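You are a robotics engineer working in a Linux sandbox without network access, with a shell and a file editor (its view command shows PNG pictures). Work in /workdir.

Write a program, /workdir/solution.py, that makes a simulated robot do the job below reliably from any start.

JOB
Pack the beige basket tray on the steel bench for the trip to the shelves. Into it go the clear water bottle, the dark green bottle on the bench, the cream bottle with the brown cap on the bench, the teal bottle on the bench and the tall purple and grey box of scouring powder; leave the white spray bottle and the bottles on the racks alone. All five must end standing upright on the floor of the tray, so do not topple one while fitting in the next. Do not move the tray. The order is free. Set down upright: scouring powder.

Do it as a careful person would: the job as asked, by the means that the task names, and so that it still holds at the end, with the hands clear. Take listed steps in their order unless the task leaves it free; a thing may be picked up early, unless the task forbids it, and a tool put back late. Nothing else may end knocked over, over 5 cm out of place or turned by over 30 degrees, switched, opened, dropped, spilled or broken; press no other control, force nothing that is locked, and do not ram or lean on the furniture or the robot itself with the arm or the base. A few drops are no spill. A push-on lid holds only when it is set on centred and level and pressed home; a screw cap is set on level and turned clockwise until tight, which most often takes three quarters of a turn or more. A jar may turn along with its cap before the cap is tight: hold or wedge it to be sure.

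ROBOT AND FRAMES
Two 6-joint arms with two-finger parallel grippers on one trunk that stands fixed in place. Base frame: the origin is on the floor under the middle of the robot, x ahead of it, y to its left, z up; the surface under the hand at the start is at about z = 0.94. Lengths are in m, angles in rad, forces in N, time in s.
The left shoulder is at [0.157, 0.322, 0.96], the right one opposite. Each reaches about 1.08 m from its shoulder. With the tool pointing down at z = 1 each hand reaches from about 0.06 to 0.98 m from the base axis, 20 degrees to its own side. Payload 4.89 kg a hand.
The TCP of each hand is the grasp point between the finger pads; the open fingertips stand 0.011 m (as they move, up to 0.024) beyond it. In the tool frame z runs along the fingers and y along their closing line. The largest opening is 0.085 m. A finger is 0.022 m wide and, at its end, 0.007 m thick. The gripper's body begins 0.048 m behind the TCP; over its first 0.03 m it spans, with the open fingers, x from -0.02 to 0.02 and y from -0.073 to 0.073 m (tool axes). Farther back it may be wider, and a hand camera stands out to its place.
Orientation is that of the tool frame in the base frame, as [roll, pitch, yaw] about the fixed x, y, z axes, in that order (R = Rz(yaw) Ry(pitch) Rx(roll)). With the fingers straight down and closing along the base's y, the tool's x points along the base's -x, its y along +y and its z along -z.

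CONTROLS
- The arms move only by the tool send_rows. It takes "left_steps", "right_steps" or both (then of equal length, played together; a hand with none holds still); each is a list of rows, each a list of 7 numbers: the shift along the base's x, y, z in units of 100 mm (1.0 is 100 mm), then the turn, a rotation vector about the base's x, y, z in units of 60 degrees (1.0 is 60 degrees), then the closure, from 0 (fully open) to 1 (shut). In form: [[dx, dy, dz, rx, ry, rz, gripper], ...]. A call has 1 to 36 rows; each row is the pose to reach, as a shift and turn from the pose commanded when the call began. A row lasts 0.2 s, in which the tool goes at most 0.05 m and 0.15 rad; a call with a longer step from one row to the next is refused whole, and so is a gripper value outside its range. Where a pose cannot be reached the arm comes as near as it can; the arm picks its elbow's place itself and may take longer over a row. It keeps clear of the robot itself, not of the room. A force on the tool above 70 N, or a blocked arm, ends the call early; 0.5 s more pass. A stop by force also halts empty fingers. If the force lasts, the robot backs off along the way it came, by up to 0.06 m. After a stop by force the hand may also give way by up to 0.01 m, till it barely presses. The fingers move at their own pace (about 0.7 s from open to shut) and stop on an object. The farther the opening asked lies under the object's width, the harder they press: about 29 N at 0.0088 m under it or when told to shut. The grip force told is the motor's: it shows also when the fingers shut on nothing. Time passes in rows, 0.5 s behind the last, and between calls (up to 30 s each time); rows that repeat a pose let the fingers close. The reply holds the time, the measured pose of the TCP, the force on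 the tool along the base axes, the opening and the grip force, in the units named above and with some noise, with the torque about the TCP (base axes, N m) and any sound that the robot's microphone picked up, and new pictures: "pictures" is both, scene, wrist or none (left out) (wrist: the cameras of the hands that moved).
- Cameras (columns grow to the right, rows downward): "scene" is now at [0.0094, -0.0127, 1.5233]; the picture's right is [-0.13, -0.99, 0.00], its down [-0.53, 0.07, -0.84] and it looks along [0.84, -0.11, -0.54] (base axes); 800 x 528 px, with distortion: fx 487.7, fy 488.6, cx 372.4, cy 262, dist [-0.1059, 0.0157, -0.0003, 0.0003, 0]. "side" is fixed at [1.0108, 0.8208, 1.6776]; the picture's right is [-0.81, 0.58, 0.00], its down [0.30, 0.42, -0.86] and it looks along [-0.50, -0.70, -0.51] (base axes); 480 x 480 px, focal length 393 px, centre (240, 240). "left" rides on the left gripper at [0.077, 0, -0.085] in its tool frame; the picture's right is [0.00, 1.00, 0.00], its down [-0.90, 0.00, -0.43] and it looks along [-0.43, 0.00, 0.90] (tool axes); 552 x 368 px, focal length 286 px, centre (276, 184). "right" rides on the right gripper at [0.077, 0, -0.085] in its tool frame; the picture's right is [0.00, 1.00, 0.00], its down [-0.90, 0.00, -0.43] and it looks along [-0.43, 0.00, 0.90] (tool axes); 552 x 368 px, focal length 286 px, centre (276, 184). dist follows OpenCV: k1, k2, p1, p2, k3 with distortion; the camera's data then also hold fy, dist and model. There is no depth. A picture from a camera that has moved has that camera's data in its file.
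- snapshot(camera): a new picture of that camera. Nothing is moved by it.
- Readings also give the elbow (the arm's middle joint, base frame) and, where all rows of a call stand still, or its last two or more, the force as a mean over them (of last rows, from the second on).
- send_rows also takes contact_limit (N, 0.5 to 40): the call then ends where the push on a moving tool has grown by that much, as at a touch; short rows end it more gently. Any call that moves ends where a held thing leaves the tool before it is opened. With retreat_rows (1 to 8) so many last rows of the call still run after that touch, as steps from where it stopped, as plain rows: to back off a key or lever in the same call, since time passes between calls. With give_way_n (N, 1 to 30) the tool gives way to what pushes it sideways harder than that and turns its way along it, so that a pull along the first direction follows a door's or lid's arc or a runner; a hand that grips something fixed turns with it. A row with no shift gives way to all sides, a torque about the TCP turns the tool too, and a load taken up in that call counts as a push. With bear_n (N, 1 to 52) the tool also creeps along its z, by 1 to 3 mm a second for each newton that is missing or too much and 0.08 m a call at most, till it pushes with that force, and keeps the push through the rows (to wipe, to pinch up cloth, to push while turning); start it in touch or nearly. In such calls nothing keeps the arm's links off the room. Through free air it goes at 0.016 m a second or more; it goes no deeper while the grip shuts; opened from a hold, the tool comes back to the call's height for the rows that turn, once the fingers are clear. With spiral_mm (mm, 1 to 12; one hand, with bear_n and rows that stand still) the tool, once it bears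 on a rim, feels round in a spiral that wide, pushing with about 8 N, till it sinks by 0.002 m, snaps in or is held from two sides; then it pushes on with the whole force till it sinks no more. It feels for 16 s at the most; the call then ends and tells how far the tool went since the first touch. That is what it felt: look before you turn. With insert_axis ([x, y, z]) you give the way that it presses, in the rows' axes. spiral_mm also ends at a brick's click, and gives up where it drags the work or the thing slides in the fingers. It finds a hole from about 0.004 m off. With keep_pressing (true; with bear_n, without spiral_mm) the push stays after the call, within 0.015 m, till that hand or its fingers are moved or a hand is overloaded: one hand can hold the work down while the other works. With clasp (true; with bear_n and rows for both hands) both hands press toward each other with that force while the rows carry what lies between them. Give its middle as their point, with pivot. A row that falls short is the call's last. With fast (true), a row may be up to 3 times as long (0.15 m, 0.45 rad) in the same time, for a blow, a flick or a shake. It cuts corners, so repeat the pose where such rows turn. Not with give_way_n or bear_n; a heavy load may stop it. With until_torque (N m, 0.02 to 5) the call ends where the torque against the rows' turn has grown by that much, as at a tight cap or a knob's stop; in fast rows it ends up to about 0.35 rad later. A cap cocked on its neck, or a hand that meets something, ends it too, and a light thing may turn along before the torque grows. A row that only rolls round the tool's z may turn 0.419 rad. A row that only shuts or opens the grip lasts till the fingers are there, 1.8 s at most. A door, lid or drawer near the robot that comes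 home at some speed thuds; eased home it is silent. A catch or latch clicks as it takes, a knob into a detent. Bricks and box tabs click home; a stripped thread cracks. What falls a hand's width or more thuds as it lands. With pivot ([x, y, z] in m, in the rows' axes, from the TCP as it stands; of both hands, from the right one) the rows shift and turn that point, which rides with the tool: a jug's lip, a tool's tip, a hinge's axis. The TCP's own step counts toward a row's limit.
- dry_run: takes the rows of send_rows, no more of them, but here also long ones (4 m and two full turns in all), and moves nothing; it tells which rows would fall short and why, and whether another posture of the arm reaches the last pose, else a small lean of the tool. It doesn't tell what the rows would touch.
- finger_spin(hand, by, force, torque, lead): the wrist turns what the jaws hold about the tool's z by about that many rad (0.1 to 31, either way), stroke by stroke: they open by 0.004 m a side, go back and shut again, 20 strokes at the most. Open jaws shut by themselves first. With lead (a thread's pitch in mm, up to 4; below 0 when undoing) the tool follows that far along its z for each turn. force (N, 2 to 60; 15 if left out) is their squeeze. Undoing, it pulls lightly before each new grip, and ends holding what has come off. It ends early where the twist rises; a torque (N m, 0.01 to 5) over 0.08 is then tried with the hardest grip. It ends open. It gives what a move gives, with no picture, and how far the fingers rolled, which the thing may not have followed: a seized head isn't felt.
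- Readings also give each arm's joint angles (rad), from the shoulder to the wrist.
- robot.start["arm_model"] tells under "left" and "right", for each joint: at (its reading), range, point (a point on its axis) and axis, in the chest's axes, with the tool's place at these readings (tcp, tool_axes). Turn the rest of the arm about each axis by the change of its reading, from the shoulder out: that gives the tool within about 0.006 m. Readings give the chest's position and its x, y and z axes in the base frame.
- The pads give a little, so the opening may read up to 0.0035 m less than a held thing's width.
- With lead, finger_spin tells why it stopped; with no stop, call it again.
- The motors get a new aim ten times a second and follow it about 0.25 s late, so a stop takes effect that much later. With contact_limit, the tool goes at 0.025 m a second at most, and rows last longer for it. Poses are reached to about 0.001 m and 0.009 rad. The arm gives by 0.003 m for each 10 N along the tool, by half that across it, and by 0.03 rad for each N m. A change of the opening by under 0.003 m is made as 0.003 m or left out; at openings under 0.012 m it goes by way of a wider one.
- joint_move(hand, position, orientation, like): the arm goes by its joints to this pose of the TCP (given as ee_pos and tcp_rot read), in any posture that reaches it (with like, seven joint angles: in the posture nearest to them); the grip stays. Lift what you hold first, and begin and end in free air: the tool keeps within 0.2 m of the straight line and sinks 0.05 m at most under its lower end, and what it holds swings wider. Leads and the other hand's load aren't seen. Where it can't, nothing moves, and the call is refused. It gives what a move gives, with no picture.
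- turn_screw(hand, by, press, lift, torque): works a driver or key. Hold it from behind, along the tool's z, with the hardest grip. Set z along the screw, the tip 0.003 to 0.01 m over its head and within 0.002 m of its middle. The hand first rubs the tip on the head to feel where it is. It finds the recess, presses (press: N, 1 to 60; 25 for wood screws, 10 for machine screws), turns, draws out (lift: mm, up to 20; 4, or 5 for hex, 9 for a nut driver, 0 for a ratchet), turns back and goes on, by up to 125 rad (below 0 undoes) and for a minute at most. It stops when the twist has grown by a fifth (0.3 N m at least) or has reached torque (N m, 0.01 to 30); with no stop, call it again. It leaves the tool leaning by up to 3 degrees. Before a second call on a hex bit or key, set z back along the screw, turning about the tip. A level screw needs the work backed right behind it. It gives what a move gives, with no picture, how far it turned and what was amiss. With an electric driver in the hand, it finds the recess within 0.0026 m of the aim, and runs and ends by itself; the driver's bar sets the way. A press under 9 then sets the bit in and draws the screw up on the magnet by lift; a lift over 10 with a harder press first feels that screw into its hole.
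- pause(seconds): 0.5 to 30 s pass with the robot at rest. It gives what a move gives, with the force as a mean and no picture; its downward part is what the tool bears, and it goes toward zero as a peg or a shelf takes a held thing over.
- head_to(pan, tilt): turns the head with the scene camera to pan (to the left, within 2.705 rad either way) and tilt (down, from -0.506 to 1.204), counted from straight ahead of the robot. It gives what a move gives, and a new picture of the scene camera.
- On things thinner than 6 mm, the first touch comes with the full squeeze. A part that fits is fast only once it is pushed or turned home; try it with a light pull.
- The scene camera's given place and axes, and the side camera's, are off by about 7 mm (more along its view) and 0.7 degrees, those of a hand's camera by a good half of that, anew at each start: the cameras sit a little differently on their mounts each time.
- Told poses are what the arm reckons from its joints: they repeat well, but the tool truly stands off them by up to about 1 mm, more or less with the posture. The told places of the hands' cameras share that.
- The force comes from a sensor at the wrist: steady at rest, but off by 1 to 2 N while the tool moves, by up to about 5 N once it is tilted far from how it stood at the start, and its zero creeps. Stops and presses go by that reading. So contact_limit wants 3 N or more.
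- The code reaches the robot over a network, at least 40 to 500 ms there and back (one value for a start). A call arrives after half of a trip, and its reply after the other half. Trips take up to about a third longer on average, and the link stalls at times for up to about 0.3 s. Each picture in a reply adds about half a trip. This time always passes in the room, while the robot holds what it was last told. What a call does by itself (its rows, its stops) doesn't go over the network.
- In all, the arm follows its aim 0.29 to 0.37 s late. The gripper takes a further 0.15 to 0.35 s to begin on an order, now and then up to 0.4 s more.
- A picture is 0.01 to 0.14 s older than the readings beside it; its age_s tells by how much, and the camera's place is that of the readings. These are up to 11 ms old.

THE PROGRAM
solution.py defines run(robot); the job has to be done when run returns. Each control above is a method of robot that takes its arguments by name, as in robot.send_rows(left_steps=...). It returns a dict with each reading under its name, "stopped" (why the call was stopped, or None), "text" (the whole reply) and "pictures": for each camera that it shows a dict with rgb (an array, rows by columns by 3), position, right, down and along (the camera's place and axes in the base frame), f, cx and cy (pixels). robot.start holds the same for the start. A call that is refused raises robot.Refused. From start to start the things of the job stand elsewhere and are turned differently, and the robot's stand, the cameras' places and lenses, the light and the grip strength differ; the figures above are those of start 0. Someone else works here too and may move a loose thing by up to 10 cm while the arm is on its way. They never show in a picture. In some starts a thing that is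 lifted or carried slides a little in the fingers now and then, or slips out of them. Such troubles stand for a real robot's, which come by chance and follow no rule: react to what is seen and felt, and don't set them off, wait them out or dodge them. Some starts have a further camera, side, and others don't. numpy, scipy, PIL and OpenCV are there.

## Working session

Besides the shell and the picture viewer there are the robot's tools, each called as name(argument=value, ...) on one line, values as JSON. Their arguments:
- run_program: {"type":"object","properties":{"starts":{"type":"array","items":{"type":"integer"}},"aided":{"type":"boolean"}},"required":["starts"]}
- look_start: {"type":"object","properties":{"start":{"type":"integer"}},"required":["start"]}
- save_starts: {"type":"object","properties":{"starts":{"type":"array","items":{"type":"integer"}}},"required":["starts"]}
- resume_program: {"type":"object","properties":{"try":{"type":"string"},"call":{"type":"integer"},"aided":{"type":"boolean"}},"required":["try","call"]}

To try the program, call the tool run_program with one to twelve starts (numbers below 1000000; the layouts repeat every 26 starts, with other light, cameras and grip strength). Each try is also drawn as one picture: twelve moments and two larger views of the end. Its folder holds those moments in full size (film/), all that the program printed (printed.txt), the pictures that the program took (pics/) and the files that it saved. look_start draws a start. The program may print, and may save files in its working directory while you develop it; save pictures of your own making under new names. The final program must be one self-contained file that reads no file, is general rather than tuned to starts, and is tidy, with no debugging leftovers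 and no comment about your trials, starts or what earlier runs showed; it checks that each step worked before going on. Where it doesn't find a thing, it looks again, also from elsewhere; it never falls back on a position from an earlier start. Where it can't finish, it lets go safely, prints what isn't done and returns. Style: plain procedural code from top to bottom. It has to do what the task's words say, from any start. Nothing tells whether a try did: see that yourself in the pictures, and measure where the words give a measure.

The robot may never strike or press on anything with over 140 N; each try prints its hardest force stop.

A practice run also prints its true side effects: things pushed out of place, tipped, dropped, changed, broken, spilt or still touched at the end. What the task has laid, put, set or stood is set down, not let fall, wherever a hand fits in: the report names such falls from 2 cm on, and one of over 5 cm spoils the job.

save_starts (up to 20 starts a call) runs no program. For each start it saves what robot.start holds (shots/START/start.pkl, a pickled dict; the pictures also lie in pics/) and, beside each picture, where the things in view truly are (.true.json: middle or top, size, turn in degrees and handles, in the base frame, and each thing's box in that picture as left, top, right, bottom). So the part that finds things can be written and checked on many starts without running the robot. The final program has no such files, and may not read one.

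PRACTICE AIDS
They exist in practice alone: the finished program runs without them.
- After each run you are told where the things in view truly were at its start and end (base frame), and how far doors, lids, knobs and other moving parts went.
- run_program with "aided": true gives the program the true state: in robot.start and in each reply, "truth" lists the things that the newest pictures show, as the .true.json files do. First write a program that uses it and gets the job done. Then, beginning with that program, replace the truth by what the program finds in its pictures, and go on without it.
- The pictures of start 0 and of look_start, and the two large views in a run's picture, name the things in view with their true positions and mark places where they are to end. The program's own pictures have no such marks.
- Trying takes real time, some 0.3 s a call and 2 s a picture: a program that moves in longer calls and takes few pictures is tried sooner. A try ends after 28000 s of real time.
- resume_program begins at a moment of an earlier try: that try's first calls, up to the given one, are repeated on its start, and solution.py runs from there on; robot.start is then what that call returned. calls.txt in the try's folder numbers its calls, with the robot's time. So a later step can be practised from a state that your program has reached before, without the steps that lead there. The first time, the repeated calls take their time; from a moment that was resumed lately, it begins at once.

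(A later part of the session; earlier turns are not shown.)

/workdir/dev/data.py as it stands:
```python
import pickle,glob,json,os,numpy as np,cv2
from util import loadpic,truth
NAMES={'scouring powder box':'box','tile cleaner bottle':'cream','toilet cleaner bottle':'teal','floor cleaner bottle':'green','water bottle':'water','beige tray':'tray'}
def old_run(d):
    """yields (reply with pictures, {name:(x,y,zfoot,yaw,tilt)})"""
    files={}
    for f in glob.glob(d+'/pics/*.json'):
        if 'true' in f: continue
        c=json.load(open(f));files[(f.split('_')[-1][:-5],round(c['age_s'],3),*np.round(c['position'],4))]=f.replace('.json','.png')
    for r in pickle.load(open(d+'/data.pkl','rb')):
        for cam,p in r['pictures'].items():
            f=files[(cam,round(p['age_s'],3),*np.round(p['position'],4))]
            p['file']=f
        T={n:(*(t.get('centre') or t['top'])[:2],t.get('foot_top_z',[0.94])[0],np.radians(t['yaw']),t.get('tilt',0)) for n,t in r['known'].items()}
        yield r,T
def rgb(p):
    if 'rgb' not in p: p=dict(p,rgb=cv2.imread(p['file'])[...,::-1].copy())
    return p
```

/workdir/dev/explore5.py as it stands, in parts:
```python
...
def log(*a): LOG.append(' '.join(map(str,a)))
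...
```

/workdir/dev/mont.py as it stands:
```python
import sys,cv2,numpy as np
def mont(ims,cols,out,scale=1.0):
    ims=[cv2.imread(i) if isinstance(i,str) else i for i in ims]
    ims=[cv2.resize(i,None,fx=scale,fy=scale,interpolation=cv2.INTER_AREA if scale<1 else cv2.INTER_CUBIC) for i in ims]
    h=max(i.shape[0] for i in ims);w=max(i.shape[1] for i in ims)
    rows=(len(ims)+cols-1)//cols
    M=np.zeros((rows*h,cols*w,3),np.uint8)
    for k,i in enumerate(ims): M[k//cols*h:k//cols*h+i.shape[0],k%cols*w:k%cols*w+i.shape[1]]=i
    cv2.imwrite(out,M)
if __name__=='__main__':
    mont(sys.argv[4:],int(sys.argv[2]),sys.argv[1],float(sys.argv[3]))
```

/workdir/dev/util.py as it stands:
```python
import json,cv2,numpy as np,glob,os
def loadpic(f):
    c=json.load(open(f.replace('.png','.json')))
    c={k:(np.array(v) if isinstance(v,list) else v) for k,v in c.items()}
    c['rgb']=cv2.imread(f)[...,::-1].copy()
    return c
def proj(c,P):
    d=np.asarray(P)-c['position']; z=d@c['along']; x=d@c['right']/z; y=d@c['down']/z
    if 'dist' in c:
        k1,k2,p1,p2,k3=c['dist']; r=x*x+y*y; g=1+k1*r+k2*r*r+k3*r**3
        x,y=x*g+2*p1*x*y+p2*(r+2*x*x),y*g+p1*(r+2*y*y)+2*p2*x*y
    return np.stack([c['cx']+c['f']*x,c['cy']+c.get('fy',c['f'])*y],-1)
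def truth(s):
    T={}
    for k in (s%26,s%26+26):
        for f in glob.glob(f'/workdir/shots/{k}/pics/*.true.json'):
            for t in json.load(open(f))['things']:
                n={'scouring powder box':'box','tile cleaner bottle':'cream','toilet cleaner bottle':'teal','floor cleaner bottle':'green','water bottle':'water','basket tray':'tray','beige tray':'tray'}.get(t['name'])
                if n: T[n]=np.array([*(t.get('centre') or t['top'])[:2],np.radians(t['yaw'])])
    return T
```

```bash
cd /workdir; python3 - <<'E'
import sys; sys.path.insert(0,'dev')
from data import *
from util import proj
import glob
g=np.stack(np.meshgrid(np.arange(.38,1.03,.01),np.arange(-.62,.62,.01),[.94]),-1).reshape(-1,3)
for d in sorted(glob.glob('runs/005_*'))[:3]:
    out={}
    for r,T in old_run(d):
        for c,p in r['pictures'].items():
            if c=='side':continue
            p=rgb(p);uv=proj(p,g);H,W=p['rgb'].shape[:2]
            ok=((g-p['position'])@p['along']>0.1)&(uv[:,0]>0)&(uv[:,0]<W-1)&(uv[:,1]>0)&(uv[:,1]<H-1)
            l=np.log(p['rgb'][uv[ok,1].astype(int),uv[ok,0].astype(int)]+10.0)
            a,b,L=l[:,0]-l[:,1],l[:,2]-l[:,1],l.mean(1)
            k=(abs(a+.2)<.12)&(abs(b-.12)<.1)&(L>3.9)
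            fing=np.median(p['rgb'][-12:,60:100].reshape(-1,3),0)
            out.setdefault(c,[]).append(f"{np.median(a[k]):.2f},{np.median(b[k]):.2f},{np.median(L[k]):.2f}({k.sum()})")
    for c in out: print(d,c,' '.join(out[c][:12]))
E
```

```text
runs/005_start10 scene -0.19,0.11,4.68(5284) -0.19,0.11,4.68(5664) -0.19,0.11,4.67(5593) -0.19,0.11,4.67(5597) -0.19,0.11,4.67(5465) -0.19,0.11,4.68(5792) -0.19,0.11,4.69(5893)
runs/005_start10 right -0.19,0.09,4.78(2363) -0.19,0.09,4.80(4623) -0.20,0.10,4.63(390) -0.20,0.10,4.77(370) -0.19,0.09,4.80(1312) -0.18,0.09,4.82(1964) -0.17,0.08,4.90(1372) -0.16,0.07,4.90(876)
runs/005_start10 left -0.17,0.09,4.72(2284) -0.16,0.08,4.70(4759) -0.16,0.09,4.63(86) -0.15,0.08,4.72(171) -0.14,0.07,4.83(711) -0.23,0.11,4.52(625) -0.22,0.10,4.52(504) -0.15,0.08,4.82(774) -0.15,0.08,4.66(2834) -0.14,0.08,4.78(2653) -0.12,0.06,4.87(720) -0.16,0.09,4.82(4792)
runs/005_start11 scene -0.26,0.18,4.35(3843) -0.25,0.18,4.39(4480) -0.25,0.18,4.39(4508) -0.25,0.18,4.39(4770) -0.26,0.18,4.39(4918) -0.25,0.18,4.40(5170) -0.25,0.18,4.40(5313)
runs/005_start11 right -0.23,0.18,4.70(2382) -0.22,0.17,4.73(5233) -0.24,0.18,4.74(433) -0.24,0.18,4.76(380) -0.22,0.18,4.73(1066) -0.21,0.17,4.72(1878) -0.20,0.17,4.77(1276) -0.23,0.18,4.73(893)
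runs/005_start11 left -0.19,0.15,4.49(1574) -0.17,0.15,4.63(4730) -0.20,0.16,4.49(123) -0.19,0.16,4.52(88) -0.19,0.16,4.47(743) -0.18,0.15,4.53(2338) -0.16,0.15,4.56(1164) -0.18,0.15,4.47(873) -0.19,0.15,4.45(1787) -0.17,0.15,4.59(1549) -0.17,0.15,4.49(1009) -0.18,0.15,4.64(5149)
runs/005_start13 scene -0.30,0.15,4.75(3273) -0.30,0.15,4.72(3202) -0.30,0.15,4.71(2725) -0.30,0.15,4.69(2977) -0.30,0.15,4.71(3243) -0.30,0.15,4.70(3591) -0.30,0.15,4.70(3795)
runs/005_start13 right -0.20,0.09,4.65(2252) -0.19,0.09,4.76(5066) -0.20,0.10,4.67(573) -0.21,0.09,4.62(487) -0.21,0.10,4.68(1407) -0.19,0.09,4.68(2425) -0.18,0.08,4.70(1210) -0.20,0.09,4.77(995)
runs/005_start13 left -0.22,0.10,4.71(2583) -0.21,0.10,4.61(4863) -0.21,0.10,4.58(345) -0.21,0.10,4.52(230) -0.20,0.09,4.62(893) -0.21,0.10,4.66(2012) -0.20,0.09,4.66(1393) -0.18,0.09,4.67(845) -0.20,0.10,4.71(2720) -0.19,0.09,4.66(2462) -0.19,0.09,4.69(1353) -0.21,0.10,4.61(4968)
```

```bash
cd /workdir; for f in runs/005_*/log.txt runs/004_*/printed.txt; do if grep -q -i "left the tool" $f; then echo == $f; grep -h -B2 -A3 "left the tool" $f | cut -c1-170 | head -34; fi; done
```

```text
== runs/005_start59/log.txt
   stopped 6 stopped in row 6 (left hand): the held thing left the tool; the commanded pose is now the measured one [ 0.0001 -0.0001 -0.0158] 
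SLIP cream lift 23.7
  free cream t=31.6 w=0.0592 d=[ 474. -506. -389.] c=[0.894, 0.033, 1.051] z=0.94 yaw=-117.0 tilt=0
  low cream t=51.8 w=0.032 d=[   1.   -8. -111.] c=[0.653, -0.142, 1.085] z=0.974 yaw=-170.0 tilt=0
== runs/005_start8/log.txt
   stopped 10 stopped in row 10 (left hand): the force on the tool changed by as much as was asked; the commanded pose now lies on the row's line, as far along as the too
  free cream t=37.8 w=0.06 d=[ 191. -616. -386.] c=[0.611, -0.076, 1.054] z=0.943 yaw=156.0 tilt=0
   stopped 6 stopped in row 5 (right hand): the held thing left the tool; the commanded pose is now the measured one [-0.0006 -0.0003 -0.0194] 
SLIP teal lift 45.9
  free teal t=51.6 w=0.06 d=[ 269.   77. -389.] c=[0.689, -0.462, 1.051] z=0.94 yaw=-6.0 tilt=0
  low teal t=69.7 w=0.032 d=[   5.    1. -113.] c=[0.601, 0.046, 1.085] z=0.974 yaw=4.0 tilt=0
== runs/005_start9/log.txt
   stopped 10 stopped in row 10 (right hand): the force on the tool changed by as much as was asked; the commanded pose now lies on the row's line, as far along as the to
  free teal t=58.9 w=0.0599 d=[ 250.  306. -386.] c=[0.67, -0.234, 1.054] z=0.943 yaw=112.0 tilt=0
   stopped 7 stopped in row 6 (left hand): the held thing left the tool; the commanded pose is now the measured one [ 0.0107  0.0052 -0.0235] 
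SLIP box high 69.2
  free box t=75.9 w=0.0853 d=[ 137. -331. -463.] c=[0.557, 0.209, 0.977] z=0.94 yaw=-156.0 tilt=90
LYING box {'name': 'scouring powder box', 'centre': [0.557, 0.209, 0.977], 'size': [0.075, 0.075, 0.2], 'yaw': -156.0, 'tilt': 90, 'foot_top_z': [0.94, 1.015]}
== runs/004_start7/printed.txt
  at t=55.5 w=0.0685 g=0.1 F=[0.3, 0.2, 1.7] M=[-0.01, 0.21, 0.01] d=[   6.   -0. -112.] z=0.94 yaw=156.0 tilt=0
  shut t=57.9 w=0.0317 g=26.9 F=[0.1, -0.1, 1.9] M=[-0.04, 0.16, -0.04] d=[   6.    0. -112.] z=0.94 yaw=156.0 tilt=0
   stopped stopped in row 6 (right hand): the held thing left the tool; the commanded pose is now the measured one [-0.0005  0.0001  0.0001] 
  lift t=59.9 w=0.0 g=20.6 F=[0.4, 0.3, 1.7] M=[-0.01, 0.21, -0.02] d=[  15.    4. -202.] z=0.94 yaw=154.0 tilt=1
  free t=63.8 w=0.0592 g=0.0 F=[0.8, -0.1, 1.4] M=[0.03, 0.22, 0.02] d=[  48.    8. -270.] z=0.94 yaw=154.0 tilt=0
box moved [0. 0. 0.]
  at t=76.6 w=0.0851 g=0.1 F=[-0.4, -1.1, 3.4] M=[0.18, 0.19, 0.1] d=[  5.  -1. -77.] z=0.94 yaw=-21.0 tilt=0
  shut t=78.6 w=0.0755 g=25.8 F=[0.5, 1.3, 8.6] M=[0.19, 0.33, 0.09] d=[  5.  -3. -80.] z=0.94 yaw=-21.0 tilt=0
   stopped stopped in row 7 (left hand): the held thing left the tool; the commanded pose is now the measured one [-0.0001 -0.0003  0.0005] 
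  lift t=80.6 w=0.0442 g=1.7 F=[-0.3, -1.3, 2.6] M=[0.21, 0.14, 0.1] d=[  10.    5. -167.] z=0.94 yaw=-21.0 tilt=0
  high t=83.5 w=0.0 g=21.0 F=[-0.4, -1.4, 3.7] M=[0.23, 0.22, 0.11] d=[  68.  -18. -317.] z=0.94 yaw=-21.0 tilt=0
  free t=87.6 w=0.0851 g=0.1 F=[-0.3, -1.3, 3.1] M=[0.22, 0.18, 0.1] d=[  94.  -29. -388.] z=0.94 yaw=-21.0 tilt=0
```

```bash
cd /workdir; python3 - <<'E'
import sys; sys.path.insert(0,'dev')
import cv2,numpy as np
from mont import mont
ims=[]
for s,h in [(0,'left'),(3,'right'),(12,'left'),(20,'right')]:
    im=cv2.imread(f'shots/{s}/pics/000_{h}.png')
    ims.append(np.clip(255*(im[190:]/255.)**0.6,0,255).astype('u1'))
mont(ims,1,'dev/m.png',2.4)
E
```

```text
(no output)
```

View /workdir/dev/m.png

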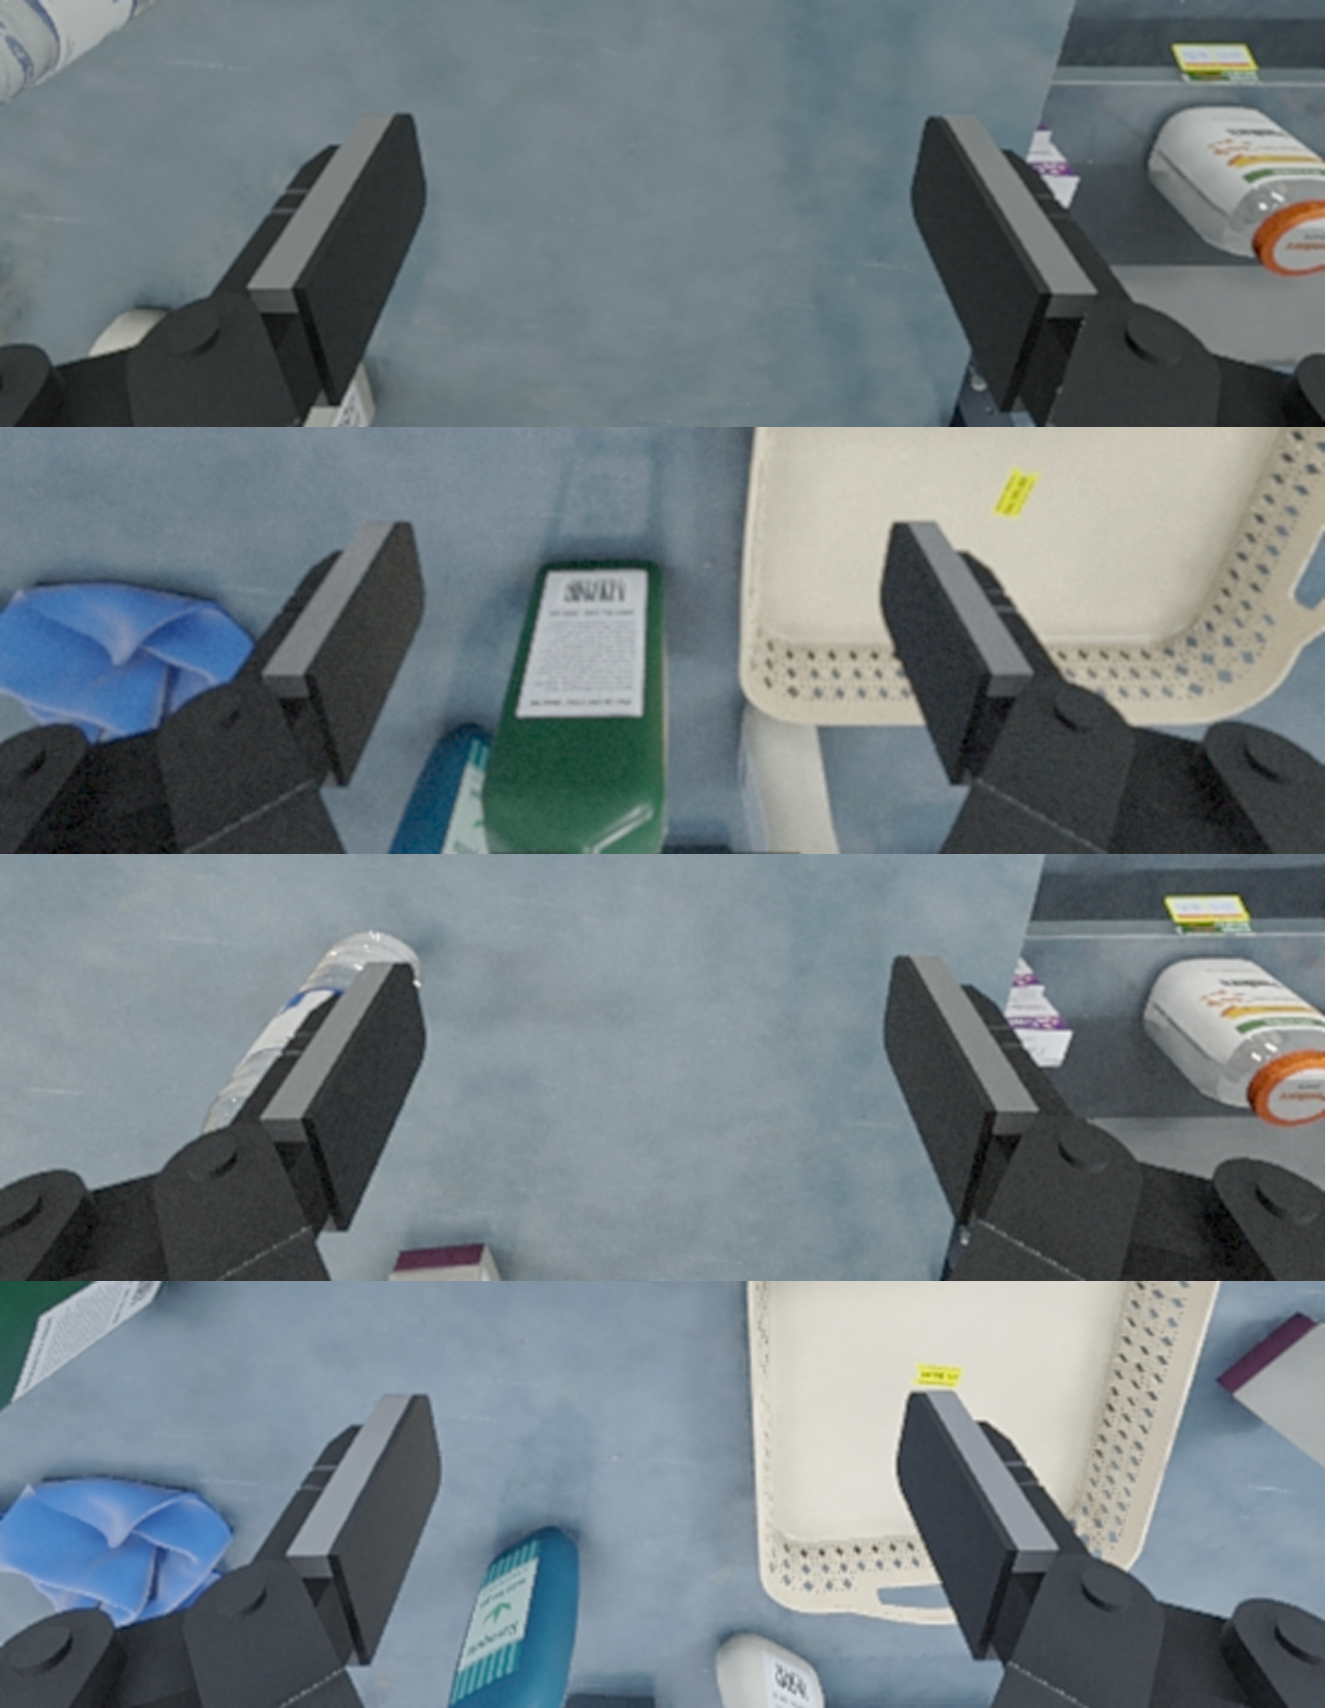

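```bash
cd /workdir; python3 - <<'E'
import sys; sys.path.insert(0,'dev')
import pickle,numpy as np
from scipy.spatial.transform import Rotation as Rot
for s in range(4):
    st=pickle.load(open(f'shots/{s}/start.pkl','rb'))
    for h in ('left','right'):
        p=st['pictures'][h];R=Rot.from_euler('xyz',st[h+'_tcp_rot']).as_matrix()
        print(np.round((p['position']-st[h+'_ee_pos'])@R,4),np.round(np.array(p['along'])@R,4),p['f'],p['cx'],p['cy'],p['rgb'].shape,[k for k in p if k not in('rgb',)] if s==0 else '')
    p=st['pictures']['scene'];print({k:v for k,v in p.items() if k in('f','fy','cx','cy','dist','model')},p['rgb'].shape)
models=set()
for s in range(40):
    st=pickle.load(open(f'shots/{s}/start.pkl','rb'))
    for c,p in st['pictures'].items(): models.add((c,p.get('model'),p['rgb'].shape,'dist' in p))
print(models)
S=pickle.load(open('dev/colours.pkl','rb'))
def feat(c):
    l=np.log(c+10.0);return np.stack([l[...,0]-l[...,2],(l[...,0]+l[...,2])/2-l[...,1],l.mean(-1)],-1)
B={}
for d,f,cam,m,c in S:
    if m=='bench': B.setdefault((d,cam),[]).append(feat(c))
B={k:np.median(np.vstack(v),0) for k,v in B.items()}
print('bench',np.median(list(B.values()),0),np.std(list(B.values()),0))
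for m in sorted({s[3] for s in S}):
    F=np.vstack([feat(s[4])-B[s[0],s[2]] for s in S if s[3]==m and (s[0],s[2]) in B])
    print(f'{m:11s}',*[np.round(np.percentile(F[:,i],[3,16,50,84,97]),2) for i in range(3)])
E
```

```text
[ 0.0772 -0.0015 -0.0853] [-0.4301  0.0013  0.9028] 285.7 276.0 184.0 (368, 552, 3) ['position', 'right', 'down', 'along', 'f', 'cx', 'cy', 'age_s']
[ 0.0772 -0.0009 -0.0853] [-4.299e-01 -4.000e-04  9.029e-01] 285.7 276.0 184.0 (368, 552, 3) ['position', 'right', 'down', 'along', 'f', 'cx', 'cy', 'age_s']
{'f': 487.7, 'cx': 372.4, 'cy': 262.0, 'fy': 488.6, 'dist': array([-0.1059,  0.0157, -0.0003,  0.0003,  0.    ]), 'model': 'radial'} (528, 800, 3)
[ 0.0752 -0.0001 -0.0856] [-0.4292  0.0012  0.9032] 285.7 276.0 184.0 (368, 552, 3) 
[ 0.0763 -0.0003 -0.0849] [-4.290e-01  9.000e-04  9.032e-01] 285.7 276.0 184.0 (368, 552, 3) 
{'f': 404.5, 'cx': 372.4, 'cy': 262.0, 'fy': 405.3, 'dist': array([-0.1059,  0.0157, -0.0003,  0.0003,  0.    ]), 'model': 'radial'} (528, 800, 3)
[ 0.0757  0.0009 -0.0856] [-0.4305 -0.001   0.9025] 285.7 276.0 184.0 (368, 552, 3) 
[ 0.0761  0.0006 -0.0851] [-0.4309 -0.0018  0.9024] 285.7 276.0 184.0 (368, 552, 3) 
{'f': 414.9, 'cx': 372.4, 'cy': 262.0, 'fy': 415.7, 'dist': array([-0.1059,  0.0157, -0.0003,  0.0003,  0.    ]), 'model': 'radial'} (528, 800, 3)
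[ 0.0757  0.     -0.0857] [-4.277e-01  6.000e-04  9.038e-01] 285.7 276.0 184.0 (368, 552, 3) 
[ 0.0765  0.     -0.0851] [-4.300e-01 -5.000e-04  9.029e-01] 285.7 276.0 184.0 (368, 552, 3) 
{'f': 441.1, 'cx': 372.4, 'cy': 262.0, 'fy': 441.9, 'dist': array([-0.1059,  0.0157, -0.0003,  0.0003,  0.    ]), 'model': 'radial'} (528, 800, 3)
{('side', None, (480, 480, 3), False), ('left', None, (368, 552, 3), False), ('scene', 'radial', (528, 800, 3), True), ('right', None, (368, 552, 3), False)}
bench [-0.31793    -0.03578875  4.65324136] [0.08460228 0.01502746 0.13205205]
beige       [0.11 0.4  0.44 0.49 0.57] [-0.07 -0.03 -0.01 -0.    0.01] [-1.11 -0.24  0.34  0.55  0.62]
bench       [-0.11 -0.04  0.    0.03  0.07] [-0.03 -0.01  0.    0.01  0.02] [-0.25 -0.1   0.    0.07  0.16]
brown       [0.03 0.35 0.84 1.01 1.09] [-0.    0.03  0.1   0.13  0.16] [-1.11 -0.8  -0.51  0.04  0.6 ]
card        [0.09 0.24 0.28 0.33 0.42] [-0.01 -0.    0.01  0.03  0.31] [-0.77 -0.03  0.23  0.37  0.44]
clear       [-0.04  0.05  0.12  0.21  0.41] [-0.03 -0.    0.01  0.03  0.04] [-0.19 -0.01  0.15  0.32  0.47]
cream       [0.21 0.29 0.34 0.4  0.55] [-0.03 -0.01  0.    0.01  0.02] [-0.3   0.21  0.45  0.62  0.72]
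creamlabel  [0.17 0.22 0.34 0.55 0.98] [-0.03 -0.01  0.01  0.03  0.03] [-0.21  0.05  0.33  0.47  0.6 ]
green       [-0.36 -0.27 -0.13  0.13  0.47] [-0.61 -0.54 -0.44 -0.15 -0.  ] [-1.5  -1.28 -0.98 -0.35  0.39]
greenlabel  [-0.22  0.14  0.24  0.51  1.11] [-0.5  -0.17 -0.01  0.03  0.03] [-1.36 -0.59  0.25  0.45  0.54]
purple      [-0.01  0.28  0.36  0.42  0.48] [-0.01  0.03  0.43  0.6   0.67] [-1.29 -0.95 -0.45  0.07  0.42]
teal        [-1.26 -1.07 -0.77 -0.04  0.48] [-0.39 -0.31 -0.2  -0.05  0.01] [-1.23 -0.96 -0.68 -0.17  0.34]
teallabel   [-1.15 -0.43  0.19  0.26  0.31] [-0.46 -0.24 -0.    0.03  0.04] [-1.16 -0.64  0.2   0.46  0.6 ]
wall        [0.08 0.39 0.44 0.49 0.53] [-0.06 -0.04 -0.02 -0.01  0.01] [-1.18 -0.51 -0.02  0.39  0.56]
white       [-0.18  0.1   0.3   0.34  0.37] [-0.41 -0.04 -0.01  0.01  0.02] [-1.08 -0.13  0.36  0.66  0.75]
wlabel      [-1.16 -0.14  0.19  0.25  0.29] [-0.01  0.01  0.03  0.05  0.09] [-0.64 -0.12  0.32  0.52  0.65]
yellow      [-0.64  0.53  1.46  1.77  2.02] [-0.7  -0.62 -0.46 -0.18  0.  ] [-0.77 -0.25 -0.    0.28  0.42]
```

```bash
mkdir -p /workdir/src; cd /workdir; cat > src/a_head.py <<'E'
"""Stands four bottles and a box upright in the tray on the bench.

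The pose of a thing is (x, y, yaw, lean, heading): where its middle is, how it is turned, how far its
axis leans and toward where. Its height follows from its resting on the bench.
The pose of a hand is (x, y, z, azimuth, tilt): its closing line stays level, and the fingers point
tilt away from straight down, toward the azimuth.
"""
from types import SimpleNamespace

import cv2
import numpy as np
from scipy.spatial import cKDTree
from scipy.spatial.transform import Rotation

UP = np.array([0.0, 0.0, 1.0])
BENCH = 0.94
MIDDLE = 0.11
THINGS = ('cream', 'box', 'teal', 'green', 'water')
RANDOM = np.random.default_rng(1)

# Outlines in mm: how square the cross-section is, then (height, half length, half width) from foot to top.
CAP = [(206, 13, 13), (206, 16, 16), (225, 16, 16)]
OUTLINES = {
    'box': (60, [(0, 37.5, 37.5), (200, 37.5, 37.5)]),
    'cream': (2.8, [(0, 47, 23), (8, 53, 25.5), (32, 55.5, 27), (97, 41.5, 25), (155, 50, 26.5), (176, 42, 24),
                    (195, 18, 16), (200, 14, 13)] + CAP),
    'teal': (2.8, [(0, 39, 20.5), (6, 42, 22), (50, 47, 24.5), (90, 49.5, 25.5), (130, 48.5, 25), (153, 43.5, 23),
                   (168, 34, 20.5), (183, 23.5, 17), (198, 14.5, 13.5)] + CAP),
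    'green': (4.5, [(0, 41, 21), (6, 43.5, 23), (168, 43.5, 23), (185, 39, 22), (194, 22, 16), (199, 14, 13.5)] + CAP),
    'water': (2, [(0, 26, 26), (10, 32, 32), (133, 32, 32), (183, 15.5, 15.5), (186, 13, 13), (197, 13, 13),
                  (197, 15.5, 15.5), (216, 15.5, 15.5)]),
    'tray': (9, [(0, 160, 129), (60, 177, 147)]),
}

# Colours as (warmth, tint, lightness) in log units, counted from the bench's: mean and spread.
COLOURS = {
    'bench': ((0.0, 0.0, -0.05), (0.08, 0.03, 0.25)),
    'dark': ((0.15, 0.02, -1.1), (0.2, 0.08, 0.35)),
    'blue': ((-0.8, 0.1, -0.1), (0.35, 0.1, 0.4)),
    'pale': ((0.29, 0.015, 0.35), (0.07, 0.025, 0.28)),
    'beige': ((0.46, -0.02, 0.15), (0.06, 0.03, 0.42)),
    'brown': ((0.92, 0.11, -0.55), (0.17, 0.05, 0.3)),
    'purple': ((0.37, 0.5, -0.55), (0.13, 0.15, 0.45)),
    'teal': ((-0.88, -0.24, -0.78), (0.27, 0.1, 0.3)),
    'green': ((-0.15, -0.44, -1.05), (0.16, 0.13, 0.35)),
    'yellow': ((1.55, -0.5, 0.1), (0.35, 0.16, 0.3)),
}
# How much each colour speaks for a material; colours that are not named speak against it.
MATERIALS = {
    'tray': {'beige': 1, 'yellow': 1, 'pale': 0.3, 'dark': -0.3},
    'cream': {'pale': 1, 'beige': -0.1, 'brown': 0},
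    'white': {'pale': 1, 'beige': -0.3},
    'label': {'pale': 0.6, 'blue': 1, 'beige': -0.5, 'bench': -0.6},
    'print': {'pale': 0.2, 'beige': 0, 'brown': 0, 'green': 0.2, 'teal': 0.2, 'dark': 0, 'bench': -0.3},
    'clear': {'bench': 0, 'pale': 0, 'beige': 0, 'dark': 0, 'blue': 0, 'yellow': 0},
    'card': {'pale': 1, 'beige': -0.3, 'purple': -0.3},
    'purple': {'purple': 1},
    'brown': {'brown': 2},
    'yellow': {'yellow': 2},
    'teal': {'teal': 1, 'yellow': 0},
    'green': {'green': 1, 'pale': -0.7},
}


# ---------------------------------------------------------------- shapes

def materials(name, points):
    """The material of each point (mm) on a thing's surface."""
    x, _, z = np.abs(points.T)
    if name == 'tray':
        return np.full(len(z), 'tray')
    if name == 'box':
        return np.where((z > 166) | (z < 16), 'purple', 'card')
    if name == 'water':
        return np.select([z >= 197, (z > 62) & (z < 112)], ['yellow', 'label'], 'clear')
    cap = {'cream': 'brown', 'teal': 'yellow', 'green': 'white'}[name]
    return np.select([z >= 206, (x < 32.5) & (z > 18) & (z < 134)], [cap, 'print'], name)


def surface(name, count):
    """Points spread over a thing's surface, about its middle, with normal, area and material."""
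    power, outline = OUTLINES[name]
    lid = [] if name == 'tray' else [(outline[-1][0], 0.01, 0.01)]
    outline = np.array([(0, 0.01, 0.01)] + outline + lid)
    run = np.r_[0, np.cumsum(np.linalg.norm(np.diff(outline[:, :2], axis=0), axis=1))]
    z, a, b = (np.interp(np.linspace(0, run[-1], 400), run, column)[:, None] for column in outline.T)
    angle = np.linspace(0, 2 * np.pi, 361)
    power = np.where((z > 196) & (name != 'box'), 2, power)
    radius = (np.abs(np.cos(angle)) ** power + np.abs(np.sin(angle)) ** power) ** (-1 / power)
    grid = np.stack([a * radius * np.cos(angle), b * radius * np.sin(angle), z + 0 * radius], -1)
    points = (grid[1:, 1:] + grid[:-1, :-1]).reshape(-1, 3) / 2
    normals = np.cross(grid[:-1, 1:] - grid[1:, :-1], grid[1:, 1:] - grid[:-1, :-1]).reshape(-1, 3) / 2
    if name == 'tray':
        points[:, 2] *= 1 + 0.27 * np.clip((80 - np.abs(points[:, 1])) / 25, 0, 1)
        normals[points[:, 2] < 0.01] *= -1
    area = np.linalg.norm(normals, axis=1)
    weight = area * np.where(points[:, 2] > 196, 1 if name == 'box' else 4, 1)
    jitter = np.arange(count) * 0.618034 % 1
    pick = np.searchsorted(np.cumsum(weight) / weight.sum(), (np.arange(count) + jitter) / count)
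    return SimpleNamespace(
        points=np.float32(points[pick] / 1000 - MIDDLE * UP), normals=np.float32(normals[pick] / area[pick, None]),
        area=np.float32(area[pick] / weight[pick] * weight.sum() / count / 1e6), two_sided=name == 'tray',
        material=np.array([list(MATERIALS).index(m) for m in materials(name, points[pick])]))


COARSE = {name: surface(name, 300) for name in OUTLINES}
FINE = {name: surface(name, 5000) for name in OUTLINES}


def wrap(angle, period=2 * np.pi):
    return (angle + period / 2) % period - period / 2


def combinations(*values):
    """Every combination of the given values, one to a row."""
    return np.stack(np.meshgrid(*values, indexing='ij'), -1).reshape(-1, len(values)).astype(float)


def thing_frames(name, poses):
    """Middles and rotation matrices of a thing at these poses."""
    x, y, yaw, lean, heading = np.atleast_2d(poses).T
    turns = Rotation.from_rotvec(np.c_[-np.sin(heading), np.cos(heading), 0 * lean] * lean[:, None])
    turns = (turns * Rotation.from_rotvec(yaw[:, None] * UP)).as_matrix()
    return np.c_[x, y, BENCH - (turns[:, 2] @ COARSE[name].points.T).min(1)], turns


def thing_points(name, pose, detail=FINE):
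    middles, turns = thing_frames(name, pose)
    return detail[name].points @ turns[0].T + middles[0]


E
cat > src/c_see.py <<'E'
# ---------------------------------------------------------------- seeing

def to_pixels(view, points):
    """Columns and rows of points given in the camera's axes."""
    depth = np.maximum(points[..., 2], 0.01)
    x, y = points[..., 0] / depth, points[..., 1] / depth
    square = np.minimum(x * x + y * y, 2)
    gain = 1 + square * (view.dist[0] + square * view.dist[1])
    return view.cx + view.fx * gain * x, view.cy + view.fy * gain * y


def project(view, points):
    return to_pixels(view, (points - view.position) @ view.axes.T)


def sample(image, columns, rows):
    return cv2.remap(image, np.float32(np.atleast_2d(columns)), np.float32(np.atleast_2d(rows)), cv2.INTER_LINEAR)


def shifted(view, error):
    """The view with its camera shifted and turned, in its own axes."""
    return SimpleNamespace(**{**vars(view), 'position': view.position + error[:3] @ view.axes,
                              'axes': Rotation.from_rotvec(error[3:]).as_matrix().T @ view.axes})


def climb(score, start, spread, rounds=9, count=80):
    """The best parameters near start, by sampling around the best so far, and their score."""
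    free = np.asarray(spread) > 0
    best = np.array(start, float)
    middle, cover = best[free], np.diag(np.asarray(spread)[free] ** 2)
    for _ in range(rounds):
        tries = np.tile(best, (count, 1))
        tries[1, free] = middle
        tries[2:, free] = middle + RANDOM.standard_normal((count - 2, free.sum())) @ np.linalg.cholesky(cover).T
        scores = score(tries)
        order = np.argsort(-scores)
        best, leaders = tries[order[0]], tries[order[:count // 7]][:, free]
        cover = 0.15 * cover + 0.85 * (leaders - middle).T @ (leaders - middle) / len(leaders)
        middle = leaders.mean(0)
    return best, scores.max()


def raw_view(picture):
    logs = np.log(cv2.GaussianBlur(np.float32(picture['rgb']), (0, 0), 0.6) + 10)
    red, green, blue = logs.transpose(2, 0, 1)
    return SimpleNamespace(
        position=np.array(picture['position']), axes=np.array([picture[k] for k in ('right', 'down', 'along')]),
        fx=picture['f'], fy=picture.get('fy', picture['f']), cx=picture['cx'], cy=picture['cy'],
        dist=[float(k) for k in picture.get('dist', (0, 0))], size=red.shape,
        colours=np.stack([red - blue, (red + blue) / 2 - green, logs.mean(-1)], -1))


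def bench_colour(view):
    """The commonest colour where the bench is."""
    spots = combinations(np.arange(0.4, 1.0, 0.01), np.arange(-0.6, 0.6, 0.01), BENCH)
    colours = sample(view.colours, *project(view, spots))[0]
    colours = colours[colours[:, 2] > 3.7]
    middle = np.median(colours[colours[:, 0] < np.percentile(colours[:, 0], 70)], axis=0)
    return np.median(colours[(np.abs(colours - middle) < (0.15, 0.06, 0.4)).all(1)], axis=0)


def mount_error(view, tcp, axes):
    """How far a hand's camera sits off its told place, from the outlines of the two dark, open pads."""
    corners = np.array([(-0.011, -0.0265), (-0.011, 0.011), (0.011, 0.011), (0.011, -0.0265)])
    edge = np.vstack([np.linspace(a, b, 32)[4:-4] for a, b in zip(corners, corners[1:])])
    outward = np.repeat([(-1, 0), (0, 1), (1, 0)], 24, axis=0)
    points = np.array([[np.insert(edge + outward * step, 1, side * 0.0426, axis=1) for side in (-1, 1)]
                       for step in (0.0012, -0.0012)]).reshape(-1, 3)
    points = (points @ axes.T + tcp - view.position) @ view.axes.T
    lightness = np.ascontiguousarray(view.colours[..., 2])

    def score(shifts):
        outside, inside = np.split(sample(lightness, *to_pixels(view, points - shifts[:, None])), 2, axis=1)
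        return np.tanh((outside - inside) * 1.2).mean(1)

    shifts = combinations(*[np.arange(-0.011, 0.0111, 0.001)] * 3)
    shift, quality = climb(score, shifts[score(shifts).argmax()], [0.0006] * 3)
    return np.r_[shift, 0, 0, 0], quality


def add_evidence(view, bench):
    """Adds, for each material, a map of how much each pixel speaks for it."""
    mean, spread = np.float32(list(COLOURS.values())).transpose(1, 0, 2)
    distance = (((view.colours - bench)[:, :, None] - mean) / spread) ** 2
    odds = (1 + distance.sum(-1) / 8) ** -5.5 / np.sqrt(spread.prod(-1))
    odds /= odds.sum(-1, keepdims=True) + 0.002
    votes = np.float32([[votes.get(colour, -1) for colour in COLOURS] for votes in MATERIALS.values()])
    view.odds = odds
    view.evidence = (odds @ (votes + 0.3).T - 0.3).transpose(2, 0, 1)


def masked(view, hidden, blur):
    """The view's evidence as one tall image, neutral where something hides the view and along the border."""
    maps = view.evidence * ~hidden
    maps[:, [0, -1]] = 0
    return cv2.GaussianBlur(maps.reshape(-1, view.size[1]), (0, 0), blur)


def match(shape, middles, turns, view, evidence):
    """For each placing of a shape, the evidence summed over the pixels that it would cover."""
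    turns = np.float32(view.axes @ turns)
    points = shape.points @ turns.transpose(0, 2, 1) + np.float32((middles - view.position) @ view.axes.T)[:, None]
    facing = -np.einsum('kij,kij->ki', shape.normals @ turns.transpose(0, 2, 1), points)
    facing = np.abs(facing) if shape.two_sided else np.maximum(facing, 0)
    pixels = facing * shape.area * view.fx ** 2 / np.maximum(points[..., 2], 0.05) ** 3
    columns, rows = to_pixels(view, points)
    rows = np.clip(rows, 0, view.size[0] - 1) + np.float32(shape.material * view.size[0])
    return (sample(evidence, columns, rows) * pixels).sum(1)
E
cat > dev/t_cls.py <<'E'
import sys; sys.path.insert(0,'dev')
exec(open('src/a_head.py').read()+open('src/c_see.py').read())
from data import *
from mont import mont
import time
pal=np.array([(90,90,90),(0,0,0),(60,60,255),(255,255,255),(220,190,130),(160,70,20),(200,0,200),(0,190,200),(0,160,0),(255,255,0)],'f4')
ims=[]
for d in sys.argv[1:]:
    got={};bench={}
    for r,T in old_run(d):
        for c,p in r['pictures'].items():
            if r['time']>0 and c not in got:
                t=time.time();v=raw_view(rgb(p));bench[c]=bench_colour(v);add_evidence(v,bench[c]);print(c,bench[c],time.time()-t)
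                got[c]=np.uint8(v.odds@pal+(1-v.odds.sum(-1))[...,None]*np.array([255,0,0]))[...,::-1]
            last=(c,p) if c=='scene' else None
        if len(got)==3: break
    ims+=[cv2.resize(got[c],(552,368)) for c in ('left','scene','right')]
mont(ims,3,'dev/m.png',1.0)
E
python3 dev/t_cls.py runs/007_start59 runs/007_start7 runs/005_start10 runs/005_start11
```

```text
left [-0.3463791  -0.02352994  4.4970737 ] 0.1972181797027588
right [-0.35804164 -0.03677031  4.5458374 ] 0.1405792236328125
scene [-0.35712582 -0.02358428  4.5637174 ] 0.3909778594970703
left [-0.219872   -0.02516886  4.879145  ] 0.15265870094299316
right [-0.2666896  -0.03685873  4.777771  ] 0.14177465438842773
scene [-0.27723467 -0.02715201  4.724563  ] 0.31672096252441406
left [-0.2393326 -0.0360913  4.7077217] 0.14671659469604492
right [-0.27801937 -0.05021314  4.8063536 ] 0.14707589149475098
scene [-0.2990913  -0.04259437  4.686552  ] 0.45187926292419434
left [-0.32546273 -0.01235354  4.6320996 ] 0.16543030738830566
right [-0.41003463 -0.02950821  4.713255  ] 0.18715977668762207
scene [-0.45309085 -0.03984311  4.3713694 ] 0.36228251457214355
```

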